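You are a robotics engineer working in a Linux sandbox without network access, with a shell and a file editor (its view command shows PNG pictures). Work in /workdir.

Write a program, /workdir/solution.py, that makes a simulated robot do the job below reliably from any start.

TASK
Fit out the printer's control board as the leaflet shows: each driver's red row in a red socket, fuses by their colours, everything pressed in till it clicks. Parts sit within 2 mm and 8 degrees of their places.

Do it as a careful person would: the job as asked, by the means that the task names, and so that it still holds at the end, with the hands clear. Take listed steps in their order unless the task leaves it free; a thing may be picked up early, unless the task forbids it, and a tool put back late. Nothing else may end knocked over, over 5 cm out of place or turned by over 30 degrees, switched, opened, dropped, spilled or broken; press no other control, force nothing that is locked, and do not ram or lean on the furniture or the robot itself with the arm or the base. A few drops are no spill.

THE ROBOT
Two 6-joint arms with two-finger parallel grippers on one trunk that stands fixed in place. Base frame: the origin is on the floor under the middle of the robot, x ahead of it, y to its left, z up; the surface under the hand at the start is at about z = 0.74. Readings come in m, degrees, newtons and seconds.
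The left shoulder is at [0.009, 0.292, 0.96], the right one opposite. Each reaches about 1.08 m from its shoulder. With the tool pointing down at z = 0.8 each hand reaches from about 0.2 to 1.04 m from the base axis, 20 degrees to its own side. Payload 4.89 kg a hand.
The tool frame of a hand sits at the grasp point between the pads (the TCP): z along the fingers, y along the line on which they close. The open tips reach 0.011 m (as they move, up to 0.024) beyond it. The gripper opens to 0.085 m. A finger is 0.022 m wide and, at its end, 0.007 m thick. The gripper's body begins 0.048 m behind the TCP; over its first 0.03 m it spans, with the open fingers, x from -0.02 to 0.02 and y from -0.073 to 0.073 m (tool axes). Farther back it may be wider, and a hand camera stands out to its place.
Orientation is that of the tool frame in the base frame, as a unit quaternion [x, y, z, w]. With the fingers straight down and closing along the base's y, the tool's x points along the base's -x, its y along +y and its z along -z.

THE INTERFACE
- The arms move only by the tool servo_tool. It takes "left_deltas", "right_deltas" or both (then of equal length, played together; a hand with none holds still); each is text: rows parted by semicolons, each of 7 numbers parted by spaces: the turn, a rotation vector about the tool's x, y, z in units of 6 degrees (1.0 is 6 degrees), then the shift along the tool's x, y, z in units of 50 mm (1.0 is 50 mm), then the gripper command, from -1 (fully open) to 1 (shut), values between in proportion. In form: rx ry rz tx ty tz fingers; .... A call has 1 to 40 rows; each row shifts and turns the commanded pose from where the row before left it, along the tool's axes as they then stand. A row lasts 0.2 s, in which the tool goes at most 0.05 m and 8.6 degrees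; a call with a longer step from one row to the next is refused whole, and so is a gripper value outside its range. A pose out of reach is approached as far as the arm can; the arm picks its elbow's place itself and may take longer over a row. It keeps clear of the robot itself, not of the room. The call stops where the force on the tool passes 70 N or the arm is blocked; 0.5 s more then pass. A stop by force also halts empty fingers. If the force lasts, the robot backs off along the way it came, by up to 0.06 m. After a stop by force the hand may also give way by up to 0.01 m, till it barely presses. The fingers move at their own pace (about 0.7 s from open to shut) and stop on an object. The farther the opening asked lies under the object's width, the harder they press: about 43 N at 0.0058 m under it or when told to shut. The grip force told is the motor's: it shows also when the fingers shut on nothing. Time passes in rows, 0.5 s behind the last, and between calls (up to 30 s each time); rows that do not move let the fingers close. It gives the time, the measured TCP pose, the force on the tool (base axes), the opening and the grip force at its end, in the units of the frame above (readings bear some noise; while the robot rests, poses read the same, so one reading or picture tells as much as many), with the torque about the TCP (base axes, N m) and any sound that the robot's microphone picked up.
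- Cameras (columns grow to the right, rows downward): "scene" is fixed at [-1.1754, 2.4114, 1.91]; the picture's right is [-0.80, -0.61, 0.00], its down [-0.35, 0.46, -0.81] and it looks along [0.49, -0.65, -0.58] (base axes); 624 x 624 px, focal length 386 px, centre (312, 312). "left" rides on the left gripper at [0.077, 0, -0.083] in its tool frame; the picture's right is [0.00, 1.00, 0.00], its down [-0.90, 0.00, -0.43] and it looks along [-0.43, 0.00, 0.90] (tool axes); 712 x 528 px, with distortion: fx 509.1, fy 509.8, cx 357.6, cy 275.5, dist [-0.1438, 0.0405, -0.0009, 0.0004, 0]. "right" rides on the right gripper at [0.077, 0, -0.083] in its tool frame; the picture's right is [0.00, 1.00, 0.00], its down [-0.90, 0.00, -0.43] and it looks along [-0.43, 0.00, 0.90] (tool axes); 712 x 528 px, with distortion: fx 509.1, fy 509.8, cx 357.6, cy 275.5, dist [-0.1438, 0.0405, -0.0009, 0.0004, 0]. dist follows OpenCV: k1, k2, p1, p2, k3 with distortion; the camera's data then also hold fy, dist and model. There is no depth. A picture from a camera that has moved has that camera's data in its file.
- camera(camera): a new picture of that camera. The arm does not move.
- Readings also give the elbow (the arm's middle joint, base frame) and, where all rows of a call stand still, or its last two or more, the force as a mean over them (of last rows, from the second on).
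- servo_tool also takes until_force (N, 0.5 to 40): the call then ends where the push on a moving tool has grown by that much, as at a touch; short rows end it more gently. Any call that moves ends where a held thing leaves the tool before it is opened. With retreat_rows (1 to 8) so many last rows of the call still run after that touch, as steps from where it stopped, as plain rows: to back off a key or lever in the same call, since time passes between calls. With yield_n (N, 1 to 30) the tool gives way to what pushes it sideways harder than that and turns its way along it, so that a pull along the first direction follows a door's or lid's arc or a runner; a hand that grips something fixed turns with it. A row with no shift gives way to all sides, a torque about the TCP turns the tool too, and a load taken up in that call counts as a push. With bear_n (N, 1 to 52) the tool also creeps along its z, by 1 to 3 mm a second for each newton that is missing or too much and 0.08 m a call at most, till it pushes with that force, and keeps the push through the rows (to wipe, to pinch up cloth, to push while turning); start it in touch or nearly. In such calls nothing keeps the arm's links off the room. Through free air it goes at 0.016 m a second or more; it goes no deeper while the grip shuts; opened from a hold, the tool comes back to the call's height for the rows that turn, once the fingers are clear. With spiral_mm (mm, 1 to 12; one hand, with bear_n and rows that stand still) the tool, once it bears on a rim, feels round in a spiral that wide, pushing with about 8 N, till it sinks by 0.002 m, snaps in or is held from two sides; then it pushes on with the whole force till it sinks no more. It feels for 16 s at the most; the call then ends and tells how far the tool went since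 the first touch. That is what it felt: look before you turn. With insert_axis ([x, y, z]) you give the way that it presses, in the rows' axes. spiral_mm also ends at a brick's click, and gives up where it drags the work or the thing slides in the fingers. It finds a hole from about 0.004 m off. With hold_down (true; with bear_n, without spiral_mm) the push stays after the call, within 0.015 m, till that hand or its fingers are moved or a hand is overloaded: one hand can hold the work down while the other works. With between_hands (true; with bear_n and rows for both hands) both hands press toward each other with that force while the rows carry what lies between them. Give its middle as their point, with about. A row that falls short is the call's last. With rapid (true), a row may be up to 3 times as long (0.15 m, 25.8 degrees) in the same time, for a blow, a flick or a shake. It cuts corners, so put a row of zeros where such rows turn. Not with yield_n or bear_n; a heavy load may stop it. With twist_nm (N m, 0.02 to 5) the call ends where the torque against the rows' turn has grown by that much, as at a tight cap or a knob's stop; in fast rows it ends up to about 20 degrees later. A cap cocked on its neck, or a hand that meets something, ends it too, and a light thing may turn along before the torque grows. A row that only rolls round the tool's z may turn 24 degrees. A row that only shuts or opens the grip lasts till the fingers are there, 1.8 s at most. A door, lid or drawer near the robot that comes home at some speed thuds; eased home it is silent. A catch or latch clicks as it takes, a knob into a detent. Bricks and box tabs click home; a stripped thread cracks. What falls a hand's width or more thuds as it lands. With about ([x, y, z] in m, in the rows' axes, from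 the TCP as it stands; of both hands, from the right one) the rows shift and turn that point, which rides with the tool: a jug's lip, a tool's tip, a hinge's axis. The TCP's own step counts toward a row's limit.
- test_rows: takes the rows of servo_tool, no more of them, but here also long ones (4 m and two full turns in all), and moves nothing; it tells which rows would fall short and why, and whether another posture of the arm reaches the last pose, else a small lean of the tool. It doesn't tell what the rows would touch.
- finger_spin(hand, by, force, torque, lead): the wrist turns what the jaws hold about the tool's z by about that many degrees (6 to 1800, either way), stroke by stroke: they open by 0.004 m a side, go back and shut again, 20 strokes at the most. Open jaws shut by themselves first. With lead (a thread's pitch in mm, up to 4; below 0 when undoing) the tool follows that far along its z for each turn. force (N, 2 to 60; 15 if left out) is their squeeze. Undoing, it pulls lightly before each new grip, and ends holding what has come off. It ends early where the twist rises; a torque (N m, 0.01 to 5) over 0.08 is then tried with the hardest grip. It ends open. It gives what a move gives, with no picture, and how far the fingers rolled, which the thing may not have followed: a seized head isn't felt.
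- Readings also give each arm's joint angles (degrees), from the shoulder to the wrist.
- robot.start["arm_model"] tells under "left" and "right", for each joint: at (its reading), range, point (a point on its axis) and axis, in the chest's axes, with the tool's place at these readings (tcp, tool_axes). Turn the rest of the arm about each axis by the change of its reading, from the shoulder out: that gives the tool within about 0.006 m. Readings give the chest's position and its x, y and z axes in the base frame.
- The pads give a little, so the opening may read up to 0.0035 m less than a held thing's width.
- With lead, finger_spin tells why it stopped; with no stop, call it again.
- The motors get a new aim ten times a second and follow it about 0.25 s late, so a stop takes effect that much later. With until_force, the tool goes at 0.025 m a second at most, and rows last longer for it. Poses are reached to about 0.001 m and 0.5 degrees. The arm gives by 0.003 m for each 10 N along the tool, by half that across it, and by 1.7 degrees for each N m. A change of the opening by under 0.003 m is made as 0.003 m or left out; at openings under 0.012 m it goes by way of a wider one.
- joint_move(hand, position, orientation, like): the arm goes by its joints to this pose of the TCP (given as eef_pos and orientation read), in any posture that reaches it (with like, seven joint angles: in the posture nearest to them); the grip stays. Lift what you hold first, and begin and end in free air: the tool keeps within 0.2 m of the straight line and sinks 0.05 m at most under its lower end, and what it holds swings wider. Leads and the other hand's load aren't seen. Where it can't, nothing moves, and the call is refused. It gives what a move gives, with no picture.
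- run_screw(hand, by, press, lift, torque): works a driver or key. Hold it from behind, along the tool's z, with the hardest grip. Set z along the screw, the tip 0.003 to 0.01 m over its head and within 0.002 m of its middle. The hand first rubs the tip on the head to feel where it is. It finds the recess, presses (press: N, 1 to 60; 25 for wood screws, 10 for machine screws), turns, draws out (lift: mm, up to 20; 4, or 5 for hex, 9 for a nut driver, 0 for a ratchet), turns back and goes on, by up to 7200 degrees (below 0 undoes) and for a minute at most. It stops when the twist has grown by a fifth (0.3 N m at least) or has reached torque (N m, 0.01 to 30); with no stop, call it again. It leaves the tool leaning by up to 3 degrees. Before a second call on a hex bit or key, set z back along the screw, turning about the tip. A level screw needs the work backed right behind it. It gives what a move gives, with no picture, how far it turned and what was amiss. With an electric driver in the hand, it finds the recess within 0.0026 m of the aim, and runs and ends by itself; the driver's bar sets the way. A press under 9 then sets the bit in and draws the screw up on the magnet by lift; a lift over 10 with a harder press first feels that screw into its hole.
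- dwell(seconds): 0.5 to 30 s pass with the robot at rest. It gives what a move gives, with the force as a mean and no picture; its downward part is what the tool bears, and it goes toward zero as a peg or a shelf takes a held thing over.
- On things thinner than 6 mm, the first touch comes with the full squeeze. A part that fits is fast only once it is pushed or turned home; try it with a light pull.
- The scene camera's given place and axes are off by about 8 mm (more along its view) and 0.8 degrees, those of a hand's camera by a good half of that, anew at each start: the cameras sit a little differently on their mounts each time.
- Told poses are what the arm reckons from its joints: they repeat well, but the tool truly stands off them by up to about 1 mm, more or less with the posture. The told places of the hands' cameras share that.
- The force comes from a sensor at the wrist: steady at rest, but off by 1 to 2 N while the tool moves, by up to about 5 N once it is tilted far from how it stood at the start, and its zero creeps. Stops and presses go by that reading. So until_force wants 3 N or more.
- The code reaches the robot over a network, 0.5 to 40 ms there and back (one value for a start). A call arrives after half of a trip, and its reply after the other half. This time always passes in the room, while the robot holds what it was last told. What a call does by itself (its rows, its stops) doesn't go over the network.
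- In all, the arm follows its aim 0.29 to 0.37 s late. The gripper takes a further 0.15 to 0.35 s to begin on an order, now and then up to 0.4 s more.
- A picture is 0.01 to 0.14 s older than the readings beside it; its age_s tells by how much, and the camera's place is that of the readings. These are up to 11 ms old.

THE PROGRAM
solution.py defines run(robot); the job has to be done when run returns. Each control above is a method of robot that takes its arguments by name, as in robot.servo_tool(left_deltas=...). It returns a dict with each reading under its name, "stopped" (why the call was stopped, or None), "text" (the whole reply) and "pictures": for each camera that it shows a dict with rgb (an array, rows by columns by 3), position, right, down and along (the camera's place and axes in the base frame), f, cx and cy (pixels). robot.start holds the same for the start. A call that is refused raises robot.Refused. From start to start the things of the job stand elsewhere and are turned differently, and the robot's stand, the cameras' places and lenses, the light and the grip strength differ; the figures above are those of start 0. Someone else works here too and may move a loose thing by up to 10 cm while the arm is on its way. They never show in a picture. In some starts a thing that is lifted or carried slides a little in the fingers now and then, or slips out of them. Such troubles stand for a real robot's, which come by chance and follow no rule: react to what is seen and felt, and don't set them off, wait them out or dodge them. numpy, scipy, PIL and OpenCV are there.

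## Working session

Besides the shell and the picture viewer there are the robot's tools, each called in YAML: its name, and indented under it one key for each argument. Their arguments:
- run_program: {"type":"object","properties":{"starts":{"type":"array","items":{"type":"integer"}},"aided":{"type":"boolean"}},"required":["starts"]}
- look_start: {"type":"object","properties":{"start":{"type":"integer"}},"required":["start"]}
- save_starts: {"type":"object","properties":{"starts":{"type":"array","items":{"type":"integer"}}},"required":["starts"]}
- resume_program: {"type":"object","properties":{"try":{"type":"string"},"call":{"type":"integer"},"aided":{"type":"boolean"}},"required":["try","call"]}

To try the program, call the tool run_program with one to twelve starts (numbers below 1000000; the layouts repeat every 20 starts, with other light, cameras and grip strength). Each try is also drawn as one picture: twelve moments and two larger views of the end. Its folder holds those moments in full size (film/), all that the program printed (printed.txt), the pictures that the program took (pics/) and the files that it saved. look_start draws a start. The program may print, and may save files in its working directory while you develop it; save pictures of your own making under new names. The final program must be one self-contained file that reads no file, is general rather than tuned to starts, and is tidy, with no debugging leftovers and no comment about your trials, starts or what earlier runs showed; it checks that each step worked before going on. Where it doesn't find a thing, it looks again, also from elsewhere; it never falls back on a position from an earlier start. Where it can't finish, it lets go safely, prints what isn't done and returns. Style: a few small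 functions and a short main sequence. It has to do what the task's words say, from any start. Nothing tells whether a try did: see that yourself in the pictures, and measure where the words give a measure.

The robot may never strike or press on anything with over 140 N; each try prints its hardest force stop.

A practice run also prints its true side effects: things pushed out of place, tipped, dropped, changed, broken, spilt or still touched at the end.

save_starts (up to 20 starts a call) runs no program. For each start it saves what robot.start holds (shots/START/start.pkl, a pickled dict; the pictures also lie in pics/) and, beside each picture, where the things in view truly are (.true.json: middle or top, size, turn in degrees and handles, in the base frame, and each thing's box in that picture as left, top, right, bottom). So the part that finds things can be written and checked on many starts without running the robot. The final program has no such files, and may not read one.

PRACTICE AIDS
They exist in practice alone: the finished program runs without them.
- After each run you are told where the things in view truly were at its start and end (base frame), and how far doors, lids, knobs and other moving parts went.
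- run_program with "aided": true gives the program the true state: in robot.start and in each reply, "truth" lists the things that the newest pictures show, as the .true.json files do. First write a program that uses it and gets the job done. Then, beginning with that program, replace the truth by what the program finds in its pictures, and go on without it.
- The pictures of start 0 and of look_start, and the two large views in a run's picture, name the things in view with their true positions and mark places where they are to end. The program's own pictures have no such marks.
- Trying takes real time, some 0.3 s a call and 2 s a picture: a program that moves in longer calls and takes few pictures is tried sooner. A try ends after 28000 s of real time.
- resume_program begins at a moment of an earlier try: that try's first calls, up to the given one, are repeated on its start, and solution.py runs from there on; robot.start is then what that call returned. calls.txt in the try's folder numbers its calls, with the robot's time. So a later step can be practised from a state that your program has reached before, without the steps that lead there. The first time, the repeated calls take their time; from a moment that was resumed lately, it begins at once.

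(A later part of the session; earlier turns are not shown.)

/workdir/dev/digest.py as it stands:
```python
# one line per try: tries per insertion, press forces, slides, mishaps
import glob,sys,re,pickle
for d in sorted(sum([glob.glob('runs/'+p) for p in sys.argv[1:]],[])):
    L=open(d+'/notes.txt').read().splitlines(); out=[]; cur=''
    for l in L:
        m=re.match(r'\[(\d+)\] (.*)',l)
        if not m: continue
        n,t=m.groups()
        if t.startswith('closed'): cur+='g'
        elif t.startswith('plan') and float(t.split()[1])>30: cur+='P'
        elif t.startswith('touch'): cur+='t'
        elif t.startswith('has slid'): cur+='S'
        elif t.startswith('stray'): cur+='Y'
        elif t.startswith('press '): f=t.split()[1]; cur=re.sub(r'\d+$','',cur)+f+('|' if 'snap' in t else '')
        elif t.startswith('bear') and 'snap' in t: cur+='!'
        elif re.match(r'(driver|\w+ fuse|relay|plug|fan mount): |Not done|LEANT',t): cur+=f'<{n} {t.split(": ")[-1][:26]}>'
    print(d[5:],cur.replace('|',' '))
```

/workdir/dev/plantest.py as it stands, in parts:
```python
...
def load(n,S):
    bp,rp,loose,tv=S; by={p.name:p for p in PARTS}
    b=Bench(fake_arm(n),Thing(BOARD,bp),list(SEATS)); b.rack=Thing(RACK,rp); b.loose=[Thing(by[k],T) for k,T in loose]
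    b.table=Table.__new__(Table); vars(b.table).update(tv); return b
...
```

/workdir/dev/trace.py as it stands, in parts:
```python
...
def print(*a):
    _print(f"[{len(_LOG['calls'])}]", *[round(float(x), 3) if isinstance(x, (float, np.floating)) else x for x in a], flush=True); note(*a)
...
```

```bash
cd /workdir && python3 dev/digest.py '028_*' | sed 's/<[0-9]* the board is not[^>]*>//g'; grep -h confirm runs/028_*/notes.txt | awk '{print $3}' | sort -n | head -8 | tr '\n' ' '; echo; awk -F'[][]' '$2>=420 && $2<=482' runs/028_start32/notes.txt | grep -v "steer\|lower" | cut -c1-220
```

```text
028_start16 ggt32 ggt24 gggt24 gggt24 gggt!16ggt24 ggt32 ggt24 ggt32 ggt24 ggt24 gt40 
028_start2 ggt24 gt32 ggt24 g<207 it is not in the fingers>ggt32 gggt32 ggt32 ggt24 ggt24 ggt40 ggt24 ggt32 gt40 
028_start21 gt32 gt24 gggt24 Pgggt32 Pgggt!16g<357 it is not in the fingers>ggt24 ggt24 ggt24 ggt40 ggt24 ggt24 gt!16
028_start25 ggt24 ggt32 ggt16 ggt32 ggt24 ggt32 ggt24 ggt32 ggt24 ggt24 ggt24 gt40 
028_start32 ggt24 g<115 it is not in the fingers>ggSt32 ggtttttt32 gggt32 gggtttttt<482 it does not go in>gt24 g<573 it is not in the fingers>ggSt24 ggt52S52<743 it does not click>YYPgggt16 ggt16 ggt32 ggt40 ggt52<1105 it does not click>Ygt32 gtt40 
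028_start34 ggt32 ggt24 gt24 ggt24 gggt!16ggt32 ggt24 g<466 it is not in the fingers>ggt24 ggt32 ggt24 ggt24 gt24 
0.466 0.514 0.563 0.602 0.647 0.648 0.649 0.702 
[424] raw 1.034 driver [667.17 -49.81 752.16] tilt 0.2 xz -0.00 yz -0.00 yaw 0.0 low 0.6
[424] inspect 1.034 driver [667.17 -49.81 751.53] tilt 0.2 xz -0.00 yz -0.00 yaw 0.0 low 0.0 [ 0.99 -1.91  0.03]
[424] plan 0.283 14.0 0.143 0.095 driver [ 808.74 -199.94  807.42] tilt 0.1 xz -0.00 yz 0.00 yaw 174.3 low 55.9
[428] closed 14.1 14.0 [ 0.7 -0.8  0.6] [-0.23  0.59 -1.25] 58.9
[432] sight held [0.21 0.03 0.16] [-0.05  0.    0.08] 0.615 board [-0.71 -0.79  0.73] 794.2 -0.062 0.567
[435] sight held [-0.   -0.09  0.01] [-0.02 -0.02  0.04] 0.527 board [ 0.02  0.12 -0.16] 794.0 0.008 0.552
[439] touch [-0.03 -0.07 -2.68] [ 0.14  0.   -0.09] [ 0.3 -0.6  1.1] 14.1 None [([0.809, -0.2, 0.808], 174.0, 0)]
[440] bear [-0.08 -0.17 -2.88] [0.14 0.12 0.03] [-2.9 -1.6 13.8] 14.1 None [([0.809, -0.2, 0.808], 174.0, 0)]
[443] sight held [-0.3   0.14 -0.21] [-0.01  0.01  0.  ] 0.467 board [-0.12 -0.33  0.15] 794.1 -0.042 0.522
[447] touch [0.52 0.04 4.77] [-0.2  -0.14  0.07] [1.1 0.3 1.1] 14.1 None [([0.806, -0.201, 0.813], 174.0, 0)]
[448] bear [ 0.38 -0.03  4.77] [-0.09 -0.02  0.07] [-2.5 -0.8 14.6] 14.1 None [([0.806, -0.201, 0.813], 174.0, 0)]
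[451] sight held [0.   0.11 0.  ] [-0.02  0.01  0.02] 0.438 board [-0.13  0.21 -0.07] 794.1 0.031 0.542
[457] touch [ 1.1  -0.31  2.45] [0.28 0.24 0.02] [ 0.4 -0.3  2. ] 14.1 None [([0.805, -0.2, 0.811], 174.0, 0)]
[458] bear [ 1.16 -0.41  2.36] [0.04 0.34 0.02] [-2.9 -1.8 12.9] 14.1 None [([0.805, -0.2, 0.81], 174.0, 0)]
[461] sight held [ 0.18 -0.    0.13] [ 0.01 -0.03 -0.01] 0.473 board [-0.07  0.   -0.04] 794.0 0.011 0.546
[467] touch [-0.57  0.09 -2.49] [0.26 0.1  0.02] [ 0.9 -0.3  1.7] 14.1 None [([0.808, -0.201, 0.808], 174.0, 0)]
[468] bear [-0.52 -0.   -2.69] [0.25 0.21 0.02] [-2.7 -1.  14.3] 14.1 None [([0.808, -0.201, 0.808], 174.0, 0)]
[471] sight held [-0.34  0.06 -0.23] [ 0.   -0.01 -0.  ] 0.481 board [-0.06 -0.21 -0.25] 793.8 -0.063 0.559
[473] touch [0.1  0.91 5.57] [0.25 0.09 0.09] [0.9 0.  0.5] 14.1 None [([0.806, -0.201, 0.813], 174.0, 0)]
[474] bear [0.15 0.87 5.57] [0.13 0.2  0.09] [-3.2 -0.8 14.6] 14.1 None [([0.806, -0.201, 0.813], 174.0, 0)]
[477] sight held [-0.04 -0.06 -0.03] [-0.   -0.    0.01] 0.443 board [-0.14 -0.18  0.27] 794.1 -0.034 0.534
[480] touch [-0.11 -1.15  5.12] [-0.17 -0.16  0.11] [ 0.1 -0.5  1.6] 14.1 None [([0.806, -0.199, 0.813], 174.0, 0)]
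[481] bear [-0.1  -1.24  5.13] [-0.18  0.07 -0.01] [-4.3 -2.4 15.1] 14.1 None [([0.806, -0.199, 0.813], 174.0, 0)]
[482] driver: it does not go in
```

```bash
cd /workdir && grep "calibrated\|fingers \[" runs/028_start32/notes.txt | cut -c1-200; awk -F'[][]' '$2<=420' runs/028_start32/notes.txt | grep "bear\|pressed\|closed\|slid\|plan" | cut -c1-170; echo; for r in runs/028_start* runs/026_*; do echo $r $(grep " bear " $r/notes.txt | grep "0.80[78]\], " | head -5 | sed 's/.*bear \[\([^]]*\)\].*/\1/' | awk '{printf "%s ", $3}'); done
```

```text
[22] fingers [ 1.12 -0.46 -1.87] 0.277
[22] fingers [ 1.11 -0.47 -1.83] 0.278
[22] fingers [ 0.45 -0.38 -1.81] 0.267
[22] fingers [ 0.45 -0.39 -1.8 ] 0.269
[22] calibrated [ 867.31 -185.28  786.33] 174.678 [ 0.51 -0.19  0.36] [-2.54  2.71 -5.15] [0.59 0.53 0.46 0.44]
[56] plan 11.265 20.3 24.109 78.0 driver [665.78  11.85 751.5 ] tilt 0.0 xz 0.00 yz 0.00 yaw -179.6 low 0.0
[60] closed 20.4 20.3 [ 0.3 -0.3  0.2] [ 0.22 -0.72 -0.26] 58.3
[73] plan 0.282 14.0 0.173 0.049 driver [ 921.52 -210.62  807.27] tilt 0.1 xz 0.00 yz -0.00 yaw 174.7 low 55.8
[77] closed 14.1 14.0 [-0.2 -0.8  0.2] [ 0.7   0.08 -0.85] 59.0
[88] bear [ 0.58 -0.21 -4.31] [ 0.28 -0.12  0.05] [-2.8 -1.3 14.3] 14.1 None [([0.921, -0.21, 0.808], 175.0, 0)]
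[92] pressed [ 0.89 -0.34 -5.41] [ 0.17 -0.13  0.05] [-1.3 -1.   2.9] 14.1 None [([0.921, -0.21, 0.807], 175.0, 0)]
[110] plan 11.242 20.3 23.873 78.0 driver [666.24 -48.15 751.5 ] tilt 0.0 xz 0.00 yz 0.00 yaw -179.6 low 0.0
[115] closed 0.0 20.3 [ 0.1 -1.2  0.7] [1.34 0.03 1.25] 46.3
[159] plan 11.231 20.3 23.803 78.0 driver [666.18 -47.9  751.5 ] tilt 0.0 xz 0.00 yz 0.00 yaw -179.6 low 0.0
[163] closed 20.4 20.3 [ 0.9 -0.3  0.9] [ 0.32  0.72 -0.15] 58.7
[175] plan 0.285 14.0 0.155 0.046 driver [ 893.37 -207.32  807.43] tilt 0.1 xz -0.00 yz 0.00 yaw 174.7 low 55.9
[180] closed 14.1 14.0 [ 0.6 -0.2  0.5] [ 0.03  1.18 -0.85] 58.7
[184] has slid [-2.58  0.03 -0.  ] 0.096 [0.37 0.49 0.56 0.77]
[192] bear [ 0.71 -0.15 -4.12] [ 0.07 -0.02  0.12] [-3.1 -0.8 14.8] 14.1 None [([0.893, -0.208, 0.808], 175.0, 0)]
[197] pressed [ 0.73 -0.44 -5.43] [0.06 0.21 0.  ] [ 0.3 -0.3  3.1] 14.1 None [([0.893, -0.207, 0.807], 175.0, 0)]
[215] plan 11.226 20.3 23.787 78.0 driver [666.18 -47.9  751.5 ] tilt 0.0 xz 0.00 yz 0.00 yaw -179.6 low 0.0
[220] closed 20.4 20.3 [ 0.7 -0.7  1.7] [ 1.87  0.58 -0.33] 58.5
[232] plan 0.285 14.0 0.213 0.084 driver [ 865.44 -204.66  807.52] tilt 0.1 xz -0.00 yz 0.00 yaw 174.7 low 56.0
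[237] closed 14.1 14.0 [-0.3 -0.8  0.8] [-1.35  0.76 -0.75] 58.8
[248] bear [-0.33 -0.53 -2.14] [-0.35  0.4  -0.08] [-1.9 -0.2 14.8] 14.1 None [([0.865, -0.205, 0.808], 174.0, 1)]
[259] bear [ 0.58 -0.03  2.59] [0.04 0.01 0.12] [-11.6  -0.5  14.2] 14.1 None [([0.862, -0.206, 0.811], 175.0, 1)]
[270] bear [ 0.3  -0.68 -2.47] [-0.11  0.49  0.06] [ 0.2  0.5 12.8] 14.1 None [([0.865, -0.206, 0.808], 175.0, 1)]
[278] bear [-1.67 -0.61  0.22] [ 0.1   0.24 -0.14] [ 0.3  0.2 14.4] 14.1 None [([0.864, -0.206, 0.808], 174.0, 0)]
[287] bear [0.09 0.71 4.33] [0.15 0.15 0.09] [-3.4 -1.8 13.8] 14.1 None [([0.862, -0.207, 0.813], 174.0, 0)]
[293] bear [ 0.77 -0.73 -4.89] [ 0.32 -0.17 -0.03] [-5.9 -1.3 12.7] 14.1 None [([0.865, -0.206, 0.808], 174.0, 2)]
[298] pressed [ 0.29 -0.83 -8.  ] [ 0.19  0.17 -0.03] [ 0.1 -1.   0.3] 14.1 None [([0.864, -0.206, 0.807], 174.0, 2)]
[316] plan 17.145 20.3 0.259 0.0 driver [666.18 -47.9  747.33] tilt 102.0 xz 0.98 yz 0.00 yaw -179.6 low 0.0
[320] closed 20.4 20.3 [ 0.9 -0.9  1.1] [-0.57 -0.63 -0.33] 58.9
[332] plan 11.138 20.3 77.886 24.0 driver [666.18 -47.9  751.5 ] tilt 0.0 xz 0.00 yz 0.00 yaw 0.4 low 0.0
[336] closed 20.4 20.3 [1.  0.4 0.8] [-0.85 -1.36  0.26] 58.8
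[348] plan 0.284 14.0 0.249 0.077 driver [ 836.62 -202.55  807.5 ] tilt 0.1 xz -0.00 yz 0.00 yaw 174.3 low 56.0
[352] closed 14.1 14.0 [ 0.6 -0.8  0.9] [-0.38 -0.31 -0.37] 58.8
[366] bear [ 0.31 -0.21 -4.63] [-0.03 -0.27  0.18] [-2.4 -1.4 13.6] 14.1 None [([0.837, -0.203, 0.808], 174.0, 0)]
[371] pressed [ 0.44 -0.65 -6.14] [-0.15 -0.04  0.18] [2.8 0.8 2. ] 14.1 None [([0.836, -0.203, 0.807], 175.0, 0)]
[390] plan 28.114 23.0 57.931 57.809 driver [666.18 -47.9  747.33] tilt 102.0 xz 0.98 yz 0.00 yaw -179.6 low 0.0
[395] closed 22.8 23.0 [ 1.5 -0.2  1.3] [0.47 0.95 1.52] 58.2
[408] plan 11.136 20.3 77.836 24.0 driver [666.18 -47.9  751.5 ] tilt 0.0 xz 0.00 yz 0.00 yaw 0.4 low 0.0
[412] closed 20.4 20.3 [1.5 0.6 2.2] [-0.68  0.84 -0.89] 58.3

runs/028_start16 -5.99 -6.38 -5.53 -5.69 -6.96
runs/028_start2 -6.03 -5.99 -5.6 -5.74 -5.69
runs/028_start21 -5.06 -5.34 -5.88 -5.19 -6.15
runs/028_start25 -4.31 -5.79 -5.86 -5.77 -5.59
runs/028_start32 -4.31 -4.12 -2.14 -2.47 0.22
runs/028_start34 -4.21 -5.79 -5.48 -5.38 -6.67
runs/026_start0 -5.95 -4.15 -5.62 -7.25 -5.88
runs/026_start11 -5.36 -5.32 -7.59 -5.49 -6.22
runs/026_start7 -4.9 -5.49 -6.18 -5.54 -5.44
runs/026_start9 -5.57 -5.75 -3.63 -5.47 -5.47
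```

```bash
cd /workdir && awk -F'[][]' '($2>=700 && $2<=745) || ($2>=1070 && $2<=1106)' runs/028_start32/notes.txt | grep -v "steer" | cut -c1-200
```

```text
[701] closed 18.9 19.0 [ 1.9 -0.3  1.2] [ 1.32 -0.32  0.55] 59.0
[705] sight held [-1.48  0.05 -0.88] [-0.09  0.07  0.15] 0.708 board [-1.06  0.38 -0.05] 793.6 -0.019 0.566
[706] lower [ 0.43 -0.43  0.84] [ 1.3 -0.6  0.2] None
[708] sight held [-0.01 -0.   -0.03] [-0.05  0.    0.09] 0.729 board [ 0.27 -0.09 -0.09] 793.5 0.008 0.564
[711] lower [ 0.9 -0.4  8.1] [ 0.7 -0.9  1.4] stopped in row 8 (right hand): the force on the tool changed by as much as was a
[711] rim [-0.25  4.79 -0.43] [ 0.1  -0.02 -0.07] [ 0.7 -0.9  1.4] 18.9 None [([0.918, -0.171, 0.812], 174.0, 0)]
[714] sight held [-0.05 -0.01 -0.04] [-0.01 -0.11  0.02] 0.737 board [-0.17 -0.12 -0.13] 793.4 0.009 0.562
[718] lower [ 1.1 -0.3  8.2] [ 1.2 -0.6  1.2] stopped in row 6 (right hand): the force on the tool changed by as much as was a
[718] touch [-0.55  0.07  0.07] [-0.34 -0.22 -0.26] [ 1.2 -0.6  1.2] 18.9 None [([0.918, -0.167, 0.812], 174.0, 0)]
[719] bear [-0.65  0.06  0.12] [-0.33 -0.45 -0.26] [-0.4 -0.7  5.6] 18.9 None [([0.918, -0.167, 0.812], 174.0, 1)]
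[720] press 16 [ 903.4 -164.9  833.5] [-3.4 -1.7 15.1] None [-1.2  0.2]
[721] press 24 [ 903.1 -165.   833.3] [-4.1 -1.9 24.1] None [-1.65  0.05]
[722] press 32 [ 902.8 -165.   833.1] [-3.  -0.8 32.5] None [-2.27 -0.25]
[723] press 40 [ 902.6 -165.1  833.1] [-4.5 -3.  38.8] None [-2.72 -0.17]
[724] press 46 [ 902.1 -165.1  826.5] [-5.2  0.1 39. ] None [-3.25 -0.75]
[725] press 52 [ 900.3 -165.1  822.9] [-8.1 -1.8 51.5] None [-2.65 -0.55]
[728] has slid [-5.82  0.04  0.01] 0.075 [0.34 0.43 0.8  1.05]
[728] sight held [-5.01 -0.04 -2.96] [ 0.02  0.07 -0.03] 0.8 board [-0.32 -0.12  0.42] 793.8 0.002 0.559
[728] pressed [ 6.49  0.3  -8.12] [-0.08 -0.58 -0.1 ] [1.3 0.1 5.1] 18.9 None [([0.916, -0.167, 0.811], 174.0, 12)]
[735] lower [ 0.44 -0.54 -2.08] [ 1.1 -0.5  1. ] None
[736] press 16 [ 909.8 -166.6  825. ] [-0.8 -1.1 14.6] None [-1.   0.1]
[737] press 24 [ 909.7 -166.6  824.9] [-2.5 -0.2 24.4] None [-1.37 -0.05]
[738] press 32 [ 909.6 -166.6  824.9] [-1.1 -2.  32.3] None [-2.17  0.02]
[739] press 40 [ 909.4 -166.6  824.9] [-0.4 -0.8 40.3] None [-2.52 -0.35]
[740] press 46 [ 909.4 -166.6  824.9] [-1.8 -1.3 45.5] None [-2.9  -0.43]
[741] press 52 [ 909.3 -166.6  824.9] [-0.4 -0.2 52. ] None [-3.53 -0.63]
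[742] press 52 [ 909.3 -166.6  824.9] [-0.5 -0.1 51.8] None [-3.9  -0.55]
[743] blue fuse: it does not click
[1070] sight held [-0.04  0.03 -0.02] [ 0.05  0.09 -0.03] 0.535 board [ 0.06 -0.05  0.08] 793.9 0.004 0.502
[1074] lower [0.7 1.6 9.3] [ 0.4 -0.1  1.8] stopped in row 5 (right hand): the force on the tool changed by as much as was a
[1074] rim [ 0.16 -4.85 -0.03] [-0.18 -0.01  0.2 ] [ 0.4 -0.1  1.8] 11.1 None [([0.8, -0.143, 0.813], 174.0, 1)]
[1077] sight held [-0.02 -0.04  0.  ] [0.01 0.08 0.  ] 0.57 board [ 0.09 -0.11  0.26] 794.1 0.007 0.484
[1080] lower [1.  1.2 8.1] [ 0.3 -0.4  1.7] stopped in row 6 (right hand): the force on the tool changed by as much as was a
[1080] touch [-0.8   0.07 -0.24] [ 0.49 -0.02  0.08] [ 0.3 -0.4  1.7] 11.1 None [([0.8, -0.147, 0.813], 174.0, 0)]
[1081] bear [-0.88  0.14 -0.24] [0.6  0.1  0.08] [-0.6 -0.9  5.1] 11.1 None [([0.8, -0.147, 0.813], 174.0, 0)]
[1082] press 16 [ 799.1 -147.5  840.4] [-3.7 -1.8 16.6] None [-0.9 -1.1]
[1083] press 24 [ 798.9 -147.4  840.3] [-3.4 -0.6 23.4] None [-1.47 -1.42]
[1084] press 32 [ 798.7 -147.4  840.2] [-6.  -1.7 32.5] None [-1.97 -1.35]
[1085] press 40 [ 797.6 -147.1  838.9] [-6.2 -1.5 39.1] None [-2.22 -1.85]
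[1086] press 46 [ 797.2 -146.9  838.2] [-5.6 -0.5 45.5] None [-3.22 -2.2 ]
[1087] press 52 [ 794.7 -146.5  833.7] [-9.1 -1.1 46.2] None [-1.97 -2.5 ]
[1090] sight held [-1.32  0.03 -0.88] [-0.01  0.    0.03] 0.307 board [-0.16  0.1   0.15] 794.3 -0.003 0.504
[1090] pressed [ 4.21 -1.18 -6.78] [ 0.33 -0.12  0.05] [-1.3 -3.2  3.2] 11.1 None [([0.798, -0.146, 0.81], 174.0, 16)]
[1097] lower [-0.85  0.75  6.42] [ 0.9 -0.4  0.7] stopped in row 11 (right hand): the force on the tool changed by as much as was 
[1098] press 16 [ 792.6 -144.3  845.5] [-4.9 -0.1 15.9] None [ 0.7 -1.2]
[1099] press 24 [ 792.5 -144.4  845.3] [-1.3  0.2 24.9] None [-0.65 -1.02]
[1100] press 32 [ 792.4 -144.3  845.2] [-3.5 -0.5 32.2] None [-1.1  -0.97]
[1101] press 40 [ 792.3 -144.1  845. ] [-1.6 -1.4 39. ] None [-2.1 -1.2]
[1102] press 46 [ 792.2 -144.1  844.9] [-3.   0.3 46.2] None [-2.62 -1.45]
[1103] press 52 [ 792.  -143.9  844.7] [-3.5 -1.  51.3] None [-3.4  -1.47]
[1104] press 52 [ 791.9 -143.9  844.7] [-1.2 -0.1 52.5] None [-4.4  -1.62]
[1105] plug: it does not click
```

```bash
cd /workdir && cat > dev/ins.py <<'E'
# per insertion attempt: kind, est. offset at touch, height after bear, sink (mm below the rim) at each press force
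import glob,sys,re,pickle,numpy as np
rows=[]
for d in sorted(sum([glob.glob('runs/'+p) for p in sys.argv[2:]],[])):
    log=pickle.load(open(d+'/trace.pkl','rb')); calls=log['calls']; side='left' if any('left_deltas' in c[1] for c in calls[-30:]) else 'right'
    kind=None; cur=None
    num=lambda s:[float(x) for x in s.split()]
    for l in open(d+'/notes.txt'):
        m=re.match(r'\[(\d+)\] (.*)',l)
        if not m: continue
        n,t=int(m[1]),m[2]
        if t.startswith('== checkpoint'): kind=t.split()[-1]; rim=None
        br=re.findall(r'\[([-\d. ]+)\]',t)
        if t.startswith('rim'): rim=num(br[0])[2]
        if t.startswith('touch'): cur=dict(run=d[5:],n=n,kind=kind,rim=rim,touch=num(br[0]),p=[]); rows.append(cur)
        if t.startswith('bear'): cur['bear']=num(br[0]); cur['z']=calls[n-1][2][side+'_eef_pos'][2]*1e3
        if t.startswith('pressed'): cur=None
        if t.startswith('press ') and cur: cur['p'].append(f"{t.split()[1]}:{num(br[0])[2]-cur['z']+cur['bear'][2]:.1f}{'!' if 'snap' in t else ''}")
for r in rows:
    if r['kind'] in sys.argv[1].split(','): print(f"{r['run'][2:]:10}{r['n']:5} rim {r['rim'] or 0:5.1f} t {r['touch'][0]:5.2f} {r['touch'][1]:5.2f} {r['touch'][2]:5.2f} b {r['bear'][2]:5.2f}",*r['p'])
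E
for k in fuse relay plug; do echo $k; python3 dev/ins.py $k '026_*' '028_*'; done
```

```text
fuse
6_start0    401 rim  -1.7 t  0.45  0.29 -1.45 b -1.59 16:-2.2 24:-7.0!
6_start0    467 rim  -1.7 t  0.23 -0.31 -1.05 b -1.13 16:-3.3 24:-6.5!
6_start0    527 rim  -1.0 t  0.46 -0.02 -1.00 b -0.96 16:-2.3 24:-2.6 32:-3.9 40:-13.8!
6_start11   449 rim  -0.1 t  0.21  0.47 -0.67 b -0.61 16:-1.9 24:-3.6 32:-7.1!
6_start11   509 rim  -0.7 t -0.28  0.20 -0.00 b -1.10 16:-2.1 24:-6.2!
6_start11   575 rim  -0.2 t -0.02  0.49 -0.68 b -0.68 16:-1.5 24:-1.8 32:-7.2!
6_start7    425 rim  -0.9 t  0.37  0.05  0.20 b -1.85 16:-6.6!
6_start7    484 rim  -1.8 t -0.25  0.10 -0.87 b -0.86 16:-3.7 24:-7.0!
6_start7    548 rim  -2.1 t  0.32 -0.76 -0.73 b -0.73 16:-2.0 24:-2.2 32:-7.2!
6_start9    480 rim  -0.6 t  0.68  0.37 -0.42 b -0.44 16:-2.1 24:-3.1 32:-6.7!
6_start9    544 rim  -0.4 t -0.09 -0.48 -1.46 b -1.53 16:-1.7 24:-7.1!
6_start9    722 rim  -0.3 t  0.71  0.42 -1.20 b -1.38 16:-2.0 24:-2.8 32:-8.0!
8_start16   423 rim   0.6 t -0.47  0.08 -0.81 b -0.86 16:-2.6 24:-6.3!
8_start16   483 rim  -0.2 t -0.87  0.01 -0.87 b -0.87 16:-2.0 24:-2.5 32:-7.2!
8_start16   547 rim   0.4 t -0.51  0.31 -0.95 b -0.95 16:-2.7 24:-6.6!
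8_start2    413 rim  -0.1 t -0.38  0.42 -0.85 b -0.83 16:-2.0 24:-2.7 32:-7.1!
8_start2    473 rim  -0.4 t -0.40  0.40 -0.85 b -1.11 16:-1.3 24:-6.6!
8_start2    532 rim  -0.2 t -0.14  0.30 -1.35 b -1.41 16:-2.4 24:-6.9!
8_start21   447 rim  -0.4 t  0.03  0.16 -1.09 b -1.45 16:-2.1 24:-7.0!
8_start21   506 rim  -0.6 t -0.28 -0.01 -1.59 b -2.01 16:-2.4 24:-6.4!
8_start21   567 rim  -1.7 t  0.22  0.19 -1.00 b -1.08 16:-2.4 24:-6.8!
8_start25   375 rim  -0.2 t -0.21 -0.15 -0.26 b -0.35 16:-1.5 24:-2.0 32:-6.7!
8_start25   438 rim  -0.5 t  0.46  0.14 -1.62 b -1.84 16:-2.7 24:-6.7!
8_start25   495 rim  -0.3 t  0.11 -1.22 -0.43 b -0.49 16:-0.9 24:-1.7 32:-6.9!
8_start32   656 rim   0.1 t -0.04  0.23 -0.84 b -0.88 16:-3.7 24:-6.7!
8_start32   718 rim  -0.4 t -0.55  0.07  0.07 b  0.12 16:0.0 24:-0.2 32:-0.4 40:-0.4 46:-7.0 52:-10.6
8_start32   838 rim  -0.7 t  0.74 -0.25  0.14 b -1.31 16:-5.9!
8_start32   895 rim  -0.5 t  0.21  0.01 -1.21 b -1.29 16:-6.2!
8_start34   376 rim  -0.9 t  0.07  0.60 -0.28 b -0.54 16:-1.7 24:-2.1 32:-6.6!
8_start34   438 rim  -0.5 t -0.06  0.74 -0.90 b -0.99 16:-1.6 24:-6.5!
8_start34   549 rim  -0.3 t  0.33  0.27 -0.96 b -1.23 16:-2.4 24:-6.7!
relay
6_start0    592 rim  -0.5 t  0.74  0.41 -1.70 b -1.74 16:-2.6 24:-7.5!
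6_start11   638 rim   1.8 t  0.20  0.39 -1.01 b -1.39 16:-2.3 24:-2.4 32:-7.5!
6_start7    608 rim  -1.1 t -0.02 -0.28 -0.76 b -0.94 16:-2.3 24:-3.5 32:-8.1!
6_start9    783 rim  -0.2 t  0.32 -0.14 -0.25 b -0.33 16:-0.7 24:-1.2 32:-1.5 40:-1.8 46:-2.3 52:-13.0!
8_start16   608 rim   1.5 t -0.11 -0.33 -1.14 b -1.16 16:-2.3 24:-5.8 32:-7.6!
8_start2    592 rim   0.1 t -0.02  0.36 -0.77 b -0.77 16:-1.9 24:-2.4 32:-5.3 40:-7.6!
8_start21   625 rim  -0.2 t -0.01 -0.29 -0.67 b -0.95 16:-1.9 24:-2.7 32:-3.0 40:-8.1!
8_start25   559 rim   0.3 t  0.08 -0.10 -1.51 b -2.00 16:-3.9 24:-7.4!
8_start32   956 rim   0.1 t  0.09  0.24 -0.55 b -0.84 16:-1.9 24:-1.9 32:-6.7!
8_start34   610 rim  -0.0 t  0.31 -0.62 -0.80 b -0.89 16:-2.0 24:-4.0 32:-7.7!
plug
6_start0    654 rim  -1.1 t  0.11  0.36 -1.44 b -1.64 16:-3.7 24:-8.3!
6_start0    715 rim  -1.0 t -0.13  0.49 -1.80 b -1.90 16:-4.3 24:-8.5!
6_start11   697 rim  -0.8 t -0.16 -0.73 -0.87 b -1.76 16:-2.3 24:-8.1!
6_start11   809 rim  -1.1 t  0.29 -0.72 -1.25 b -1.24 16:-2.1 24:-8.2!
6_start7    671 rim  -0.6 t  0.30 -0.05 -1.88 b -1.88 16:-3.9 24:-8.3!
6_start7    735 rim  -1.0 t  0.01  0.05 -0.64 b -0.84 16:-1.7 24:-2.0 32:-8.2!
6_start9    847 rim  -0.6 t  0.31  0.12 -1.42 b -1.72 16:-7.7!
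6_start9   1036 rim  -0.7 t  0.12  0.44 -1.44 b -1.54 16:-2.2 24:-7.9!
8_start16   668 rim  -0.8 t  0.09 -1.02 -0.33 b -0.43 16:-1.7 24:-7.5!
8_start16   727 rim  -0.9 t -0.32  0.06 -1.45 b -1.45 16:-2.1 24:-6.8!
8_start2    655 rim  -0.7 t -0.43 -0.70 -0.18 b -0.68 16:-2.0 24:-6.9!
8_start2    714 rim  -0.2 t  0.38 -0.39 -1.24 b -1.64 16:-1.9 24:-6.9 32:-8.2!
8_start21   686 rim  -0.9 t  0.42  0.89 -1.76 b -2.06 16:-2.6 24:-8.6!
8_start21   750 rim  -0.7 t  0.41  0.58 -1.94 b -2.14 16:-4.5 24:-8.1!
8_start25   619 rim  -0.9 t -0.01 -0.02 -1.95 b -2.05 16:-2.3 24:-8.4!
8_start25   685 rim  -1.2 t -0.25 -0.29 -1.57 b -1.67 16:-3.7 24:-8.2!
8_start32  1016 rim  -0.2 t  0.07 -0.58 -0.37 b -0.47 16:-0.9 24:-1.7 32:-2.4 40:-8.8!
8_start32  1080 rim  -0.0 t -0.80  0.07 -0.24 b -0.24 16:-0.3 24:-0.4 32:-0.5 40:-1.8 46:-2.5 52:-7.0
8_start32  1167 rim   1.2 t -0.13 -0.66 -0.60 b -0.60 16:-1.1 24:-1.8 32:-8.3!
8_start34   671 rim  -0.5 t  0.07  0.04 -1.18 b -1.38 16:-2.1 24:-8.2!
8_start34   730 rim  -0.9 t -0.12 -0.06 -0.86 b -1.06 16:-2.0 24:-7.6!
```

```bash
cd /workdir && python3 dev/ins.py mount '024_*' '025_*' '026_*' '028_*'; python3 dev/ins.py driver '026_*' '028_*' | awk '{print $NF, $0}' | awk '{printf "%s %s t %s %s %s b %s %s %s %s\n", $2,$3,$7,$8,$9,$11,$12,$13,$14}' | sort -k8 -n | tail -26
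```

```text
6_start0    757 rim   0.0 t  0.06  0.58 -5.29 b -5.79 16:-5.9 24:-6.3 32:-7.5!
6_start11   853 rim   0.0 t -0.48  0.50 -5.51 b -6.00 16:-5.9 24:-7.1!
6_start7    774 rim   0.0 t -0.22 -0.05 -3.13 b -7.52 16:-7.5 24:-7.7 32:-8.6!
6_start9   1073 rim   0.0 t  0.74  0.20 -1.12 b -7.32 16:-7.3
8_start16   769 rim   0.0 t -1.51  0.23  0.80 b -4.30 16:-4.3 24:-4.4 32:-4.5 40:-5.5!
8_start2    753 rim   0.0 t -0.57  0.19 -1.91 b -5.70 16:-5.7 24:-5.8 32:-6.2 40:-7.0!
8_start21   791 rim   0.0 t -0.16 -0.19 -1.38 b -7.48 16:-7.5
8_start25   726 rim   0.0 t  0.17  0.17 -1.49 b -6.09 16:-6.1 24:-6.2 32:-6.3 40:-7.1!
8_start32  1205 rim   0.0 t  0.29 -0.13 -0.22 b -1.12
8_start32  1216 rim   0.0 t  1.40 -0.54 -0.02 b -4.23 16:-4.2 24:-4.2 32:-4.3 40:-5.5!
8_start34   767 rim   0.0 t  0.50  0.17 -5.28 b -5.78 16:-5.8 24:-6.7!
8_start21 111 t 0.39 0.41 -5.24 b -5.34 16:-5.4 24:-6.5! 
6_start11 143 t -0.65 -0.16 -5.03 b -5.32 16:-5.3 24:-6.1! 
8_start32 545 t 0.94 -0.41 -4.01 b -5.21 16:-5.2 24:-6.3! 
8_start21 255 t 0.28 0.30 -4.99 b -5.19 16:-5.2 24:-5.3 32:-6.2!
8_start21 72 t -0.24 0.10 -4.86 b -5.06 16:-5.1 24:-5.2 32:-6.2!
6_start7 95 t -0.07 0.25 -4.70 b -4.90 16:-5.0 24:-6.3! 
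8_start32 292 t 0.72 -0.94 -1.70 b -4.89 16:-5.0 24:-5.1 32:-6.8!
8_start32 365 t 0.47 -0.19 -4.43 b -4.63 16:-4.6 24:-4.7 32:-6.0!
8_start25 85 t -0.50 0.24 -4.10 b -4.31 16:-4.4 24:-5.4! 
8_start32 87 t 0.68 -0.11 -4.00 b -4.31 16:-4.4 24:-5.4! 
8_start34 95 t 0.08 0.07 -4.11 b -4.21 16:-4.3 24:-4.3 32:-5.8!
6_start0 144 t -0.43 0.64 -4.05 b -4.15 16:-4.2 24:-4.7 32:-8.4!
8_start32 191 t 0.55 -0.06 -0.62 b -4.12 16:-4.1 24:-4.2 32:-5.2!
6_start9 275 t 0.00 0.11 -3.43 b -3.63 16:-3.6 24:-3.8 32:-6.3!
8_start32 439 t -0.03 -0.07 -2.68 b -2.88   
8_start32 467 t -0.57 0.09 -2.49 b -2.69   
8_start32 269 t -0.00 -0.55 0.13 b -2.47   
8_start32 247 t -0.11 -0.21 -0.04 b -2.14   
6_start7 286 t -0.49 0.31 -0.73 b -0.73   
8_start32 277 t -1.66 -0.72 0.51 b 0.22   
8_start32 457 t 1.10 -0.31 2.45 b 2.36   
8_start32 258 t 0.63 0.07 2.58 b 2.59   
8_start32 286 t 0.10 0.76 4.33 b 4.33   
8_start32 447 t 0.52 0.04 4.77 b 4.77   
8_start32 480 t -0.11 -1.15 5.12 b 5.13   
8_start32 473 t 0.10 0.91 5.57 b 5.57   
```

```bash
cd /workdir && for r in runs/028_*; do echo $r $(grep confirm $r/notes.txt | awk '{printf "%.2f ", $3}'); done; grep -h "confirm 0.[45]" runs/028_*/notes.txt; grep -h refit runs/028_start16/notes.txt | tail -22 | head -8
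```

```text
runs/028_start16 1.01 0.96 1.00 0.85 0.90 1.05 1.07 0.97 0.70 0.60 0.71
runs/028_start2 0.98 0.90 0.92 0.95 0.93 1.11 1.01 1.05 0.56 0.86 0.85
runs/028_start21 0.87 0.86 1.01 0.90 0.92 0.96 0.96 0.97 0.97 0.65 0.65
runs/028_start25 0.79 0.74 0.77 0.75 0.77 0.88 0.83 0.82 0.65 0.47 0.51
runs/028_start32 0.94 0.96 0.95 0.89 0.91 0.98 0.94 1.00 0.73 0.71 0.76
runs/028_start34 0.99 0.95 0.98 0.96 0.98 1.08 1.07 1.06 0.70 0.77 0.83
[611] confirm 0.563 [ 0.4   0.09 -0.38]
[636] confirm 0.466 [ 0.15 -0.14  0.18]
[702] confirm 0.514 [ 0.15 -0.09 -0.01]
[50] refit [-0.06  0.01  0.21] 0.551
[108] refit [ 0.29  0.31 -0.58] 0.54
[166] refit [ 0.14  0.44 -0.52] 0.549
[236] refit [ 0.11 -0.02 -0.24] 0.558
[309] refit [-0.11  0.23 -0.35] 0.527
[379] refit [ 0.1   0.03 -0.4 ] 0.555
[441] refit [-0.02  0.45 -0.08] 0.553
[502] refit [-0.21  0.32 -0.42] 0.573
```

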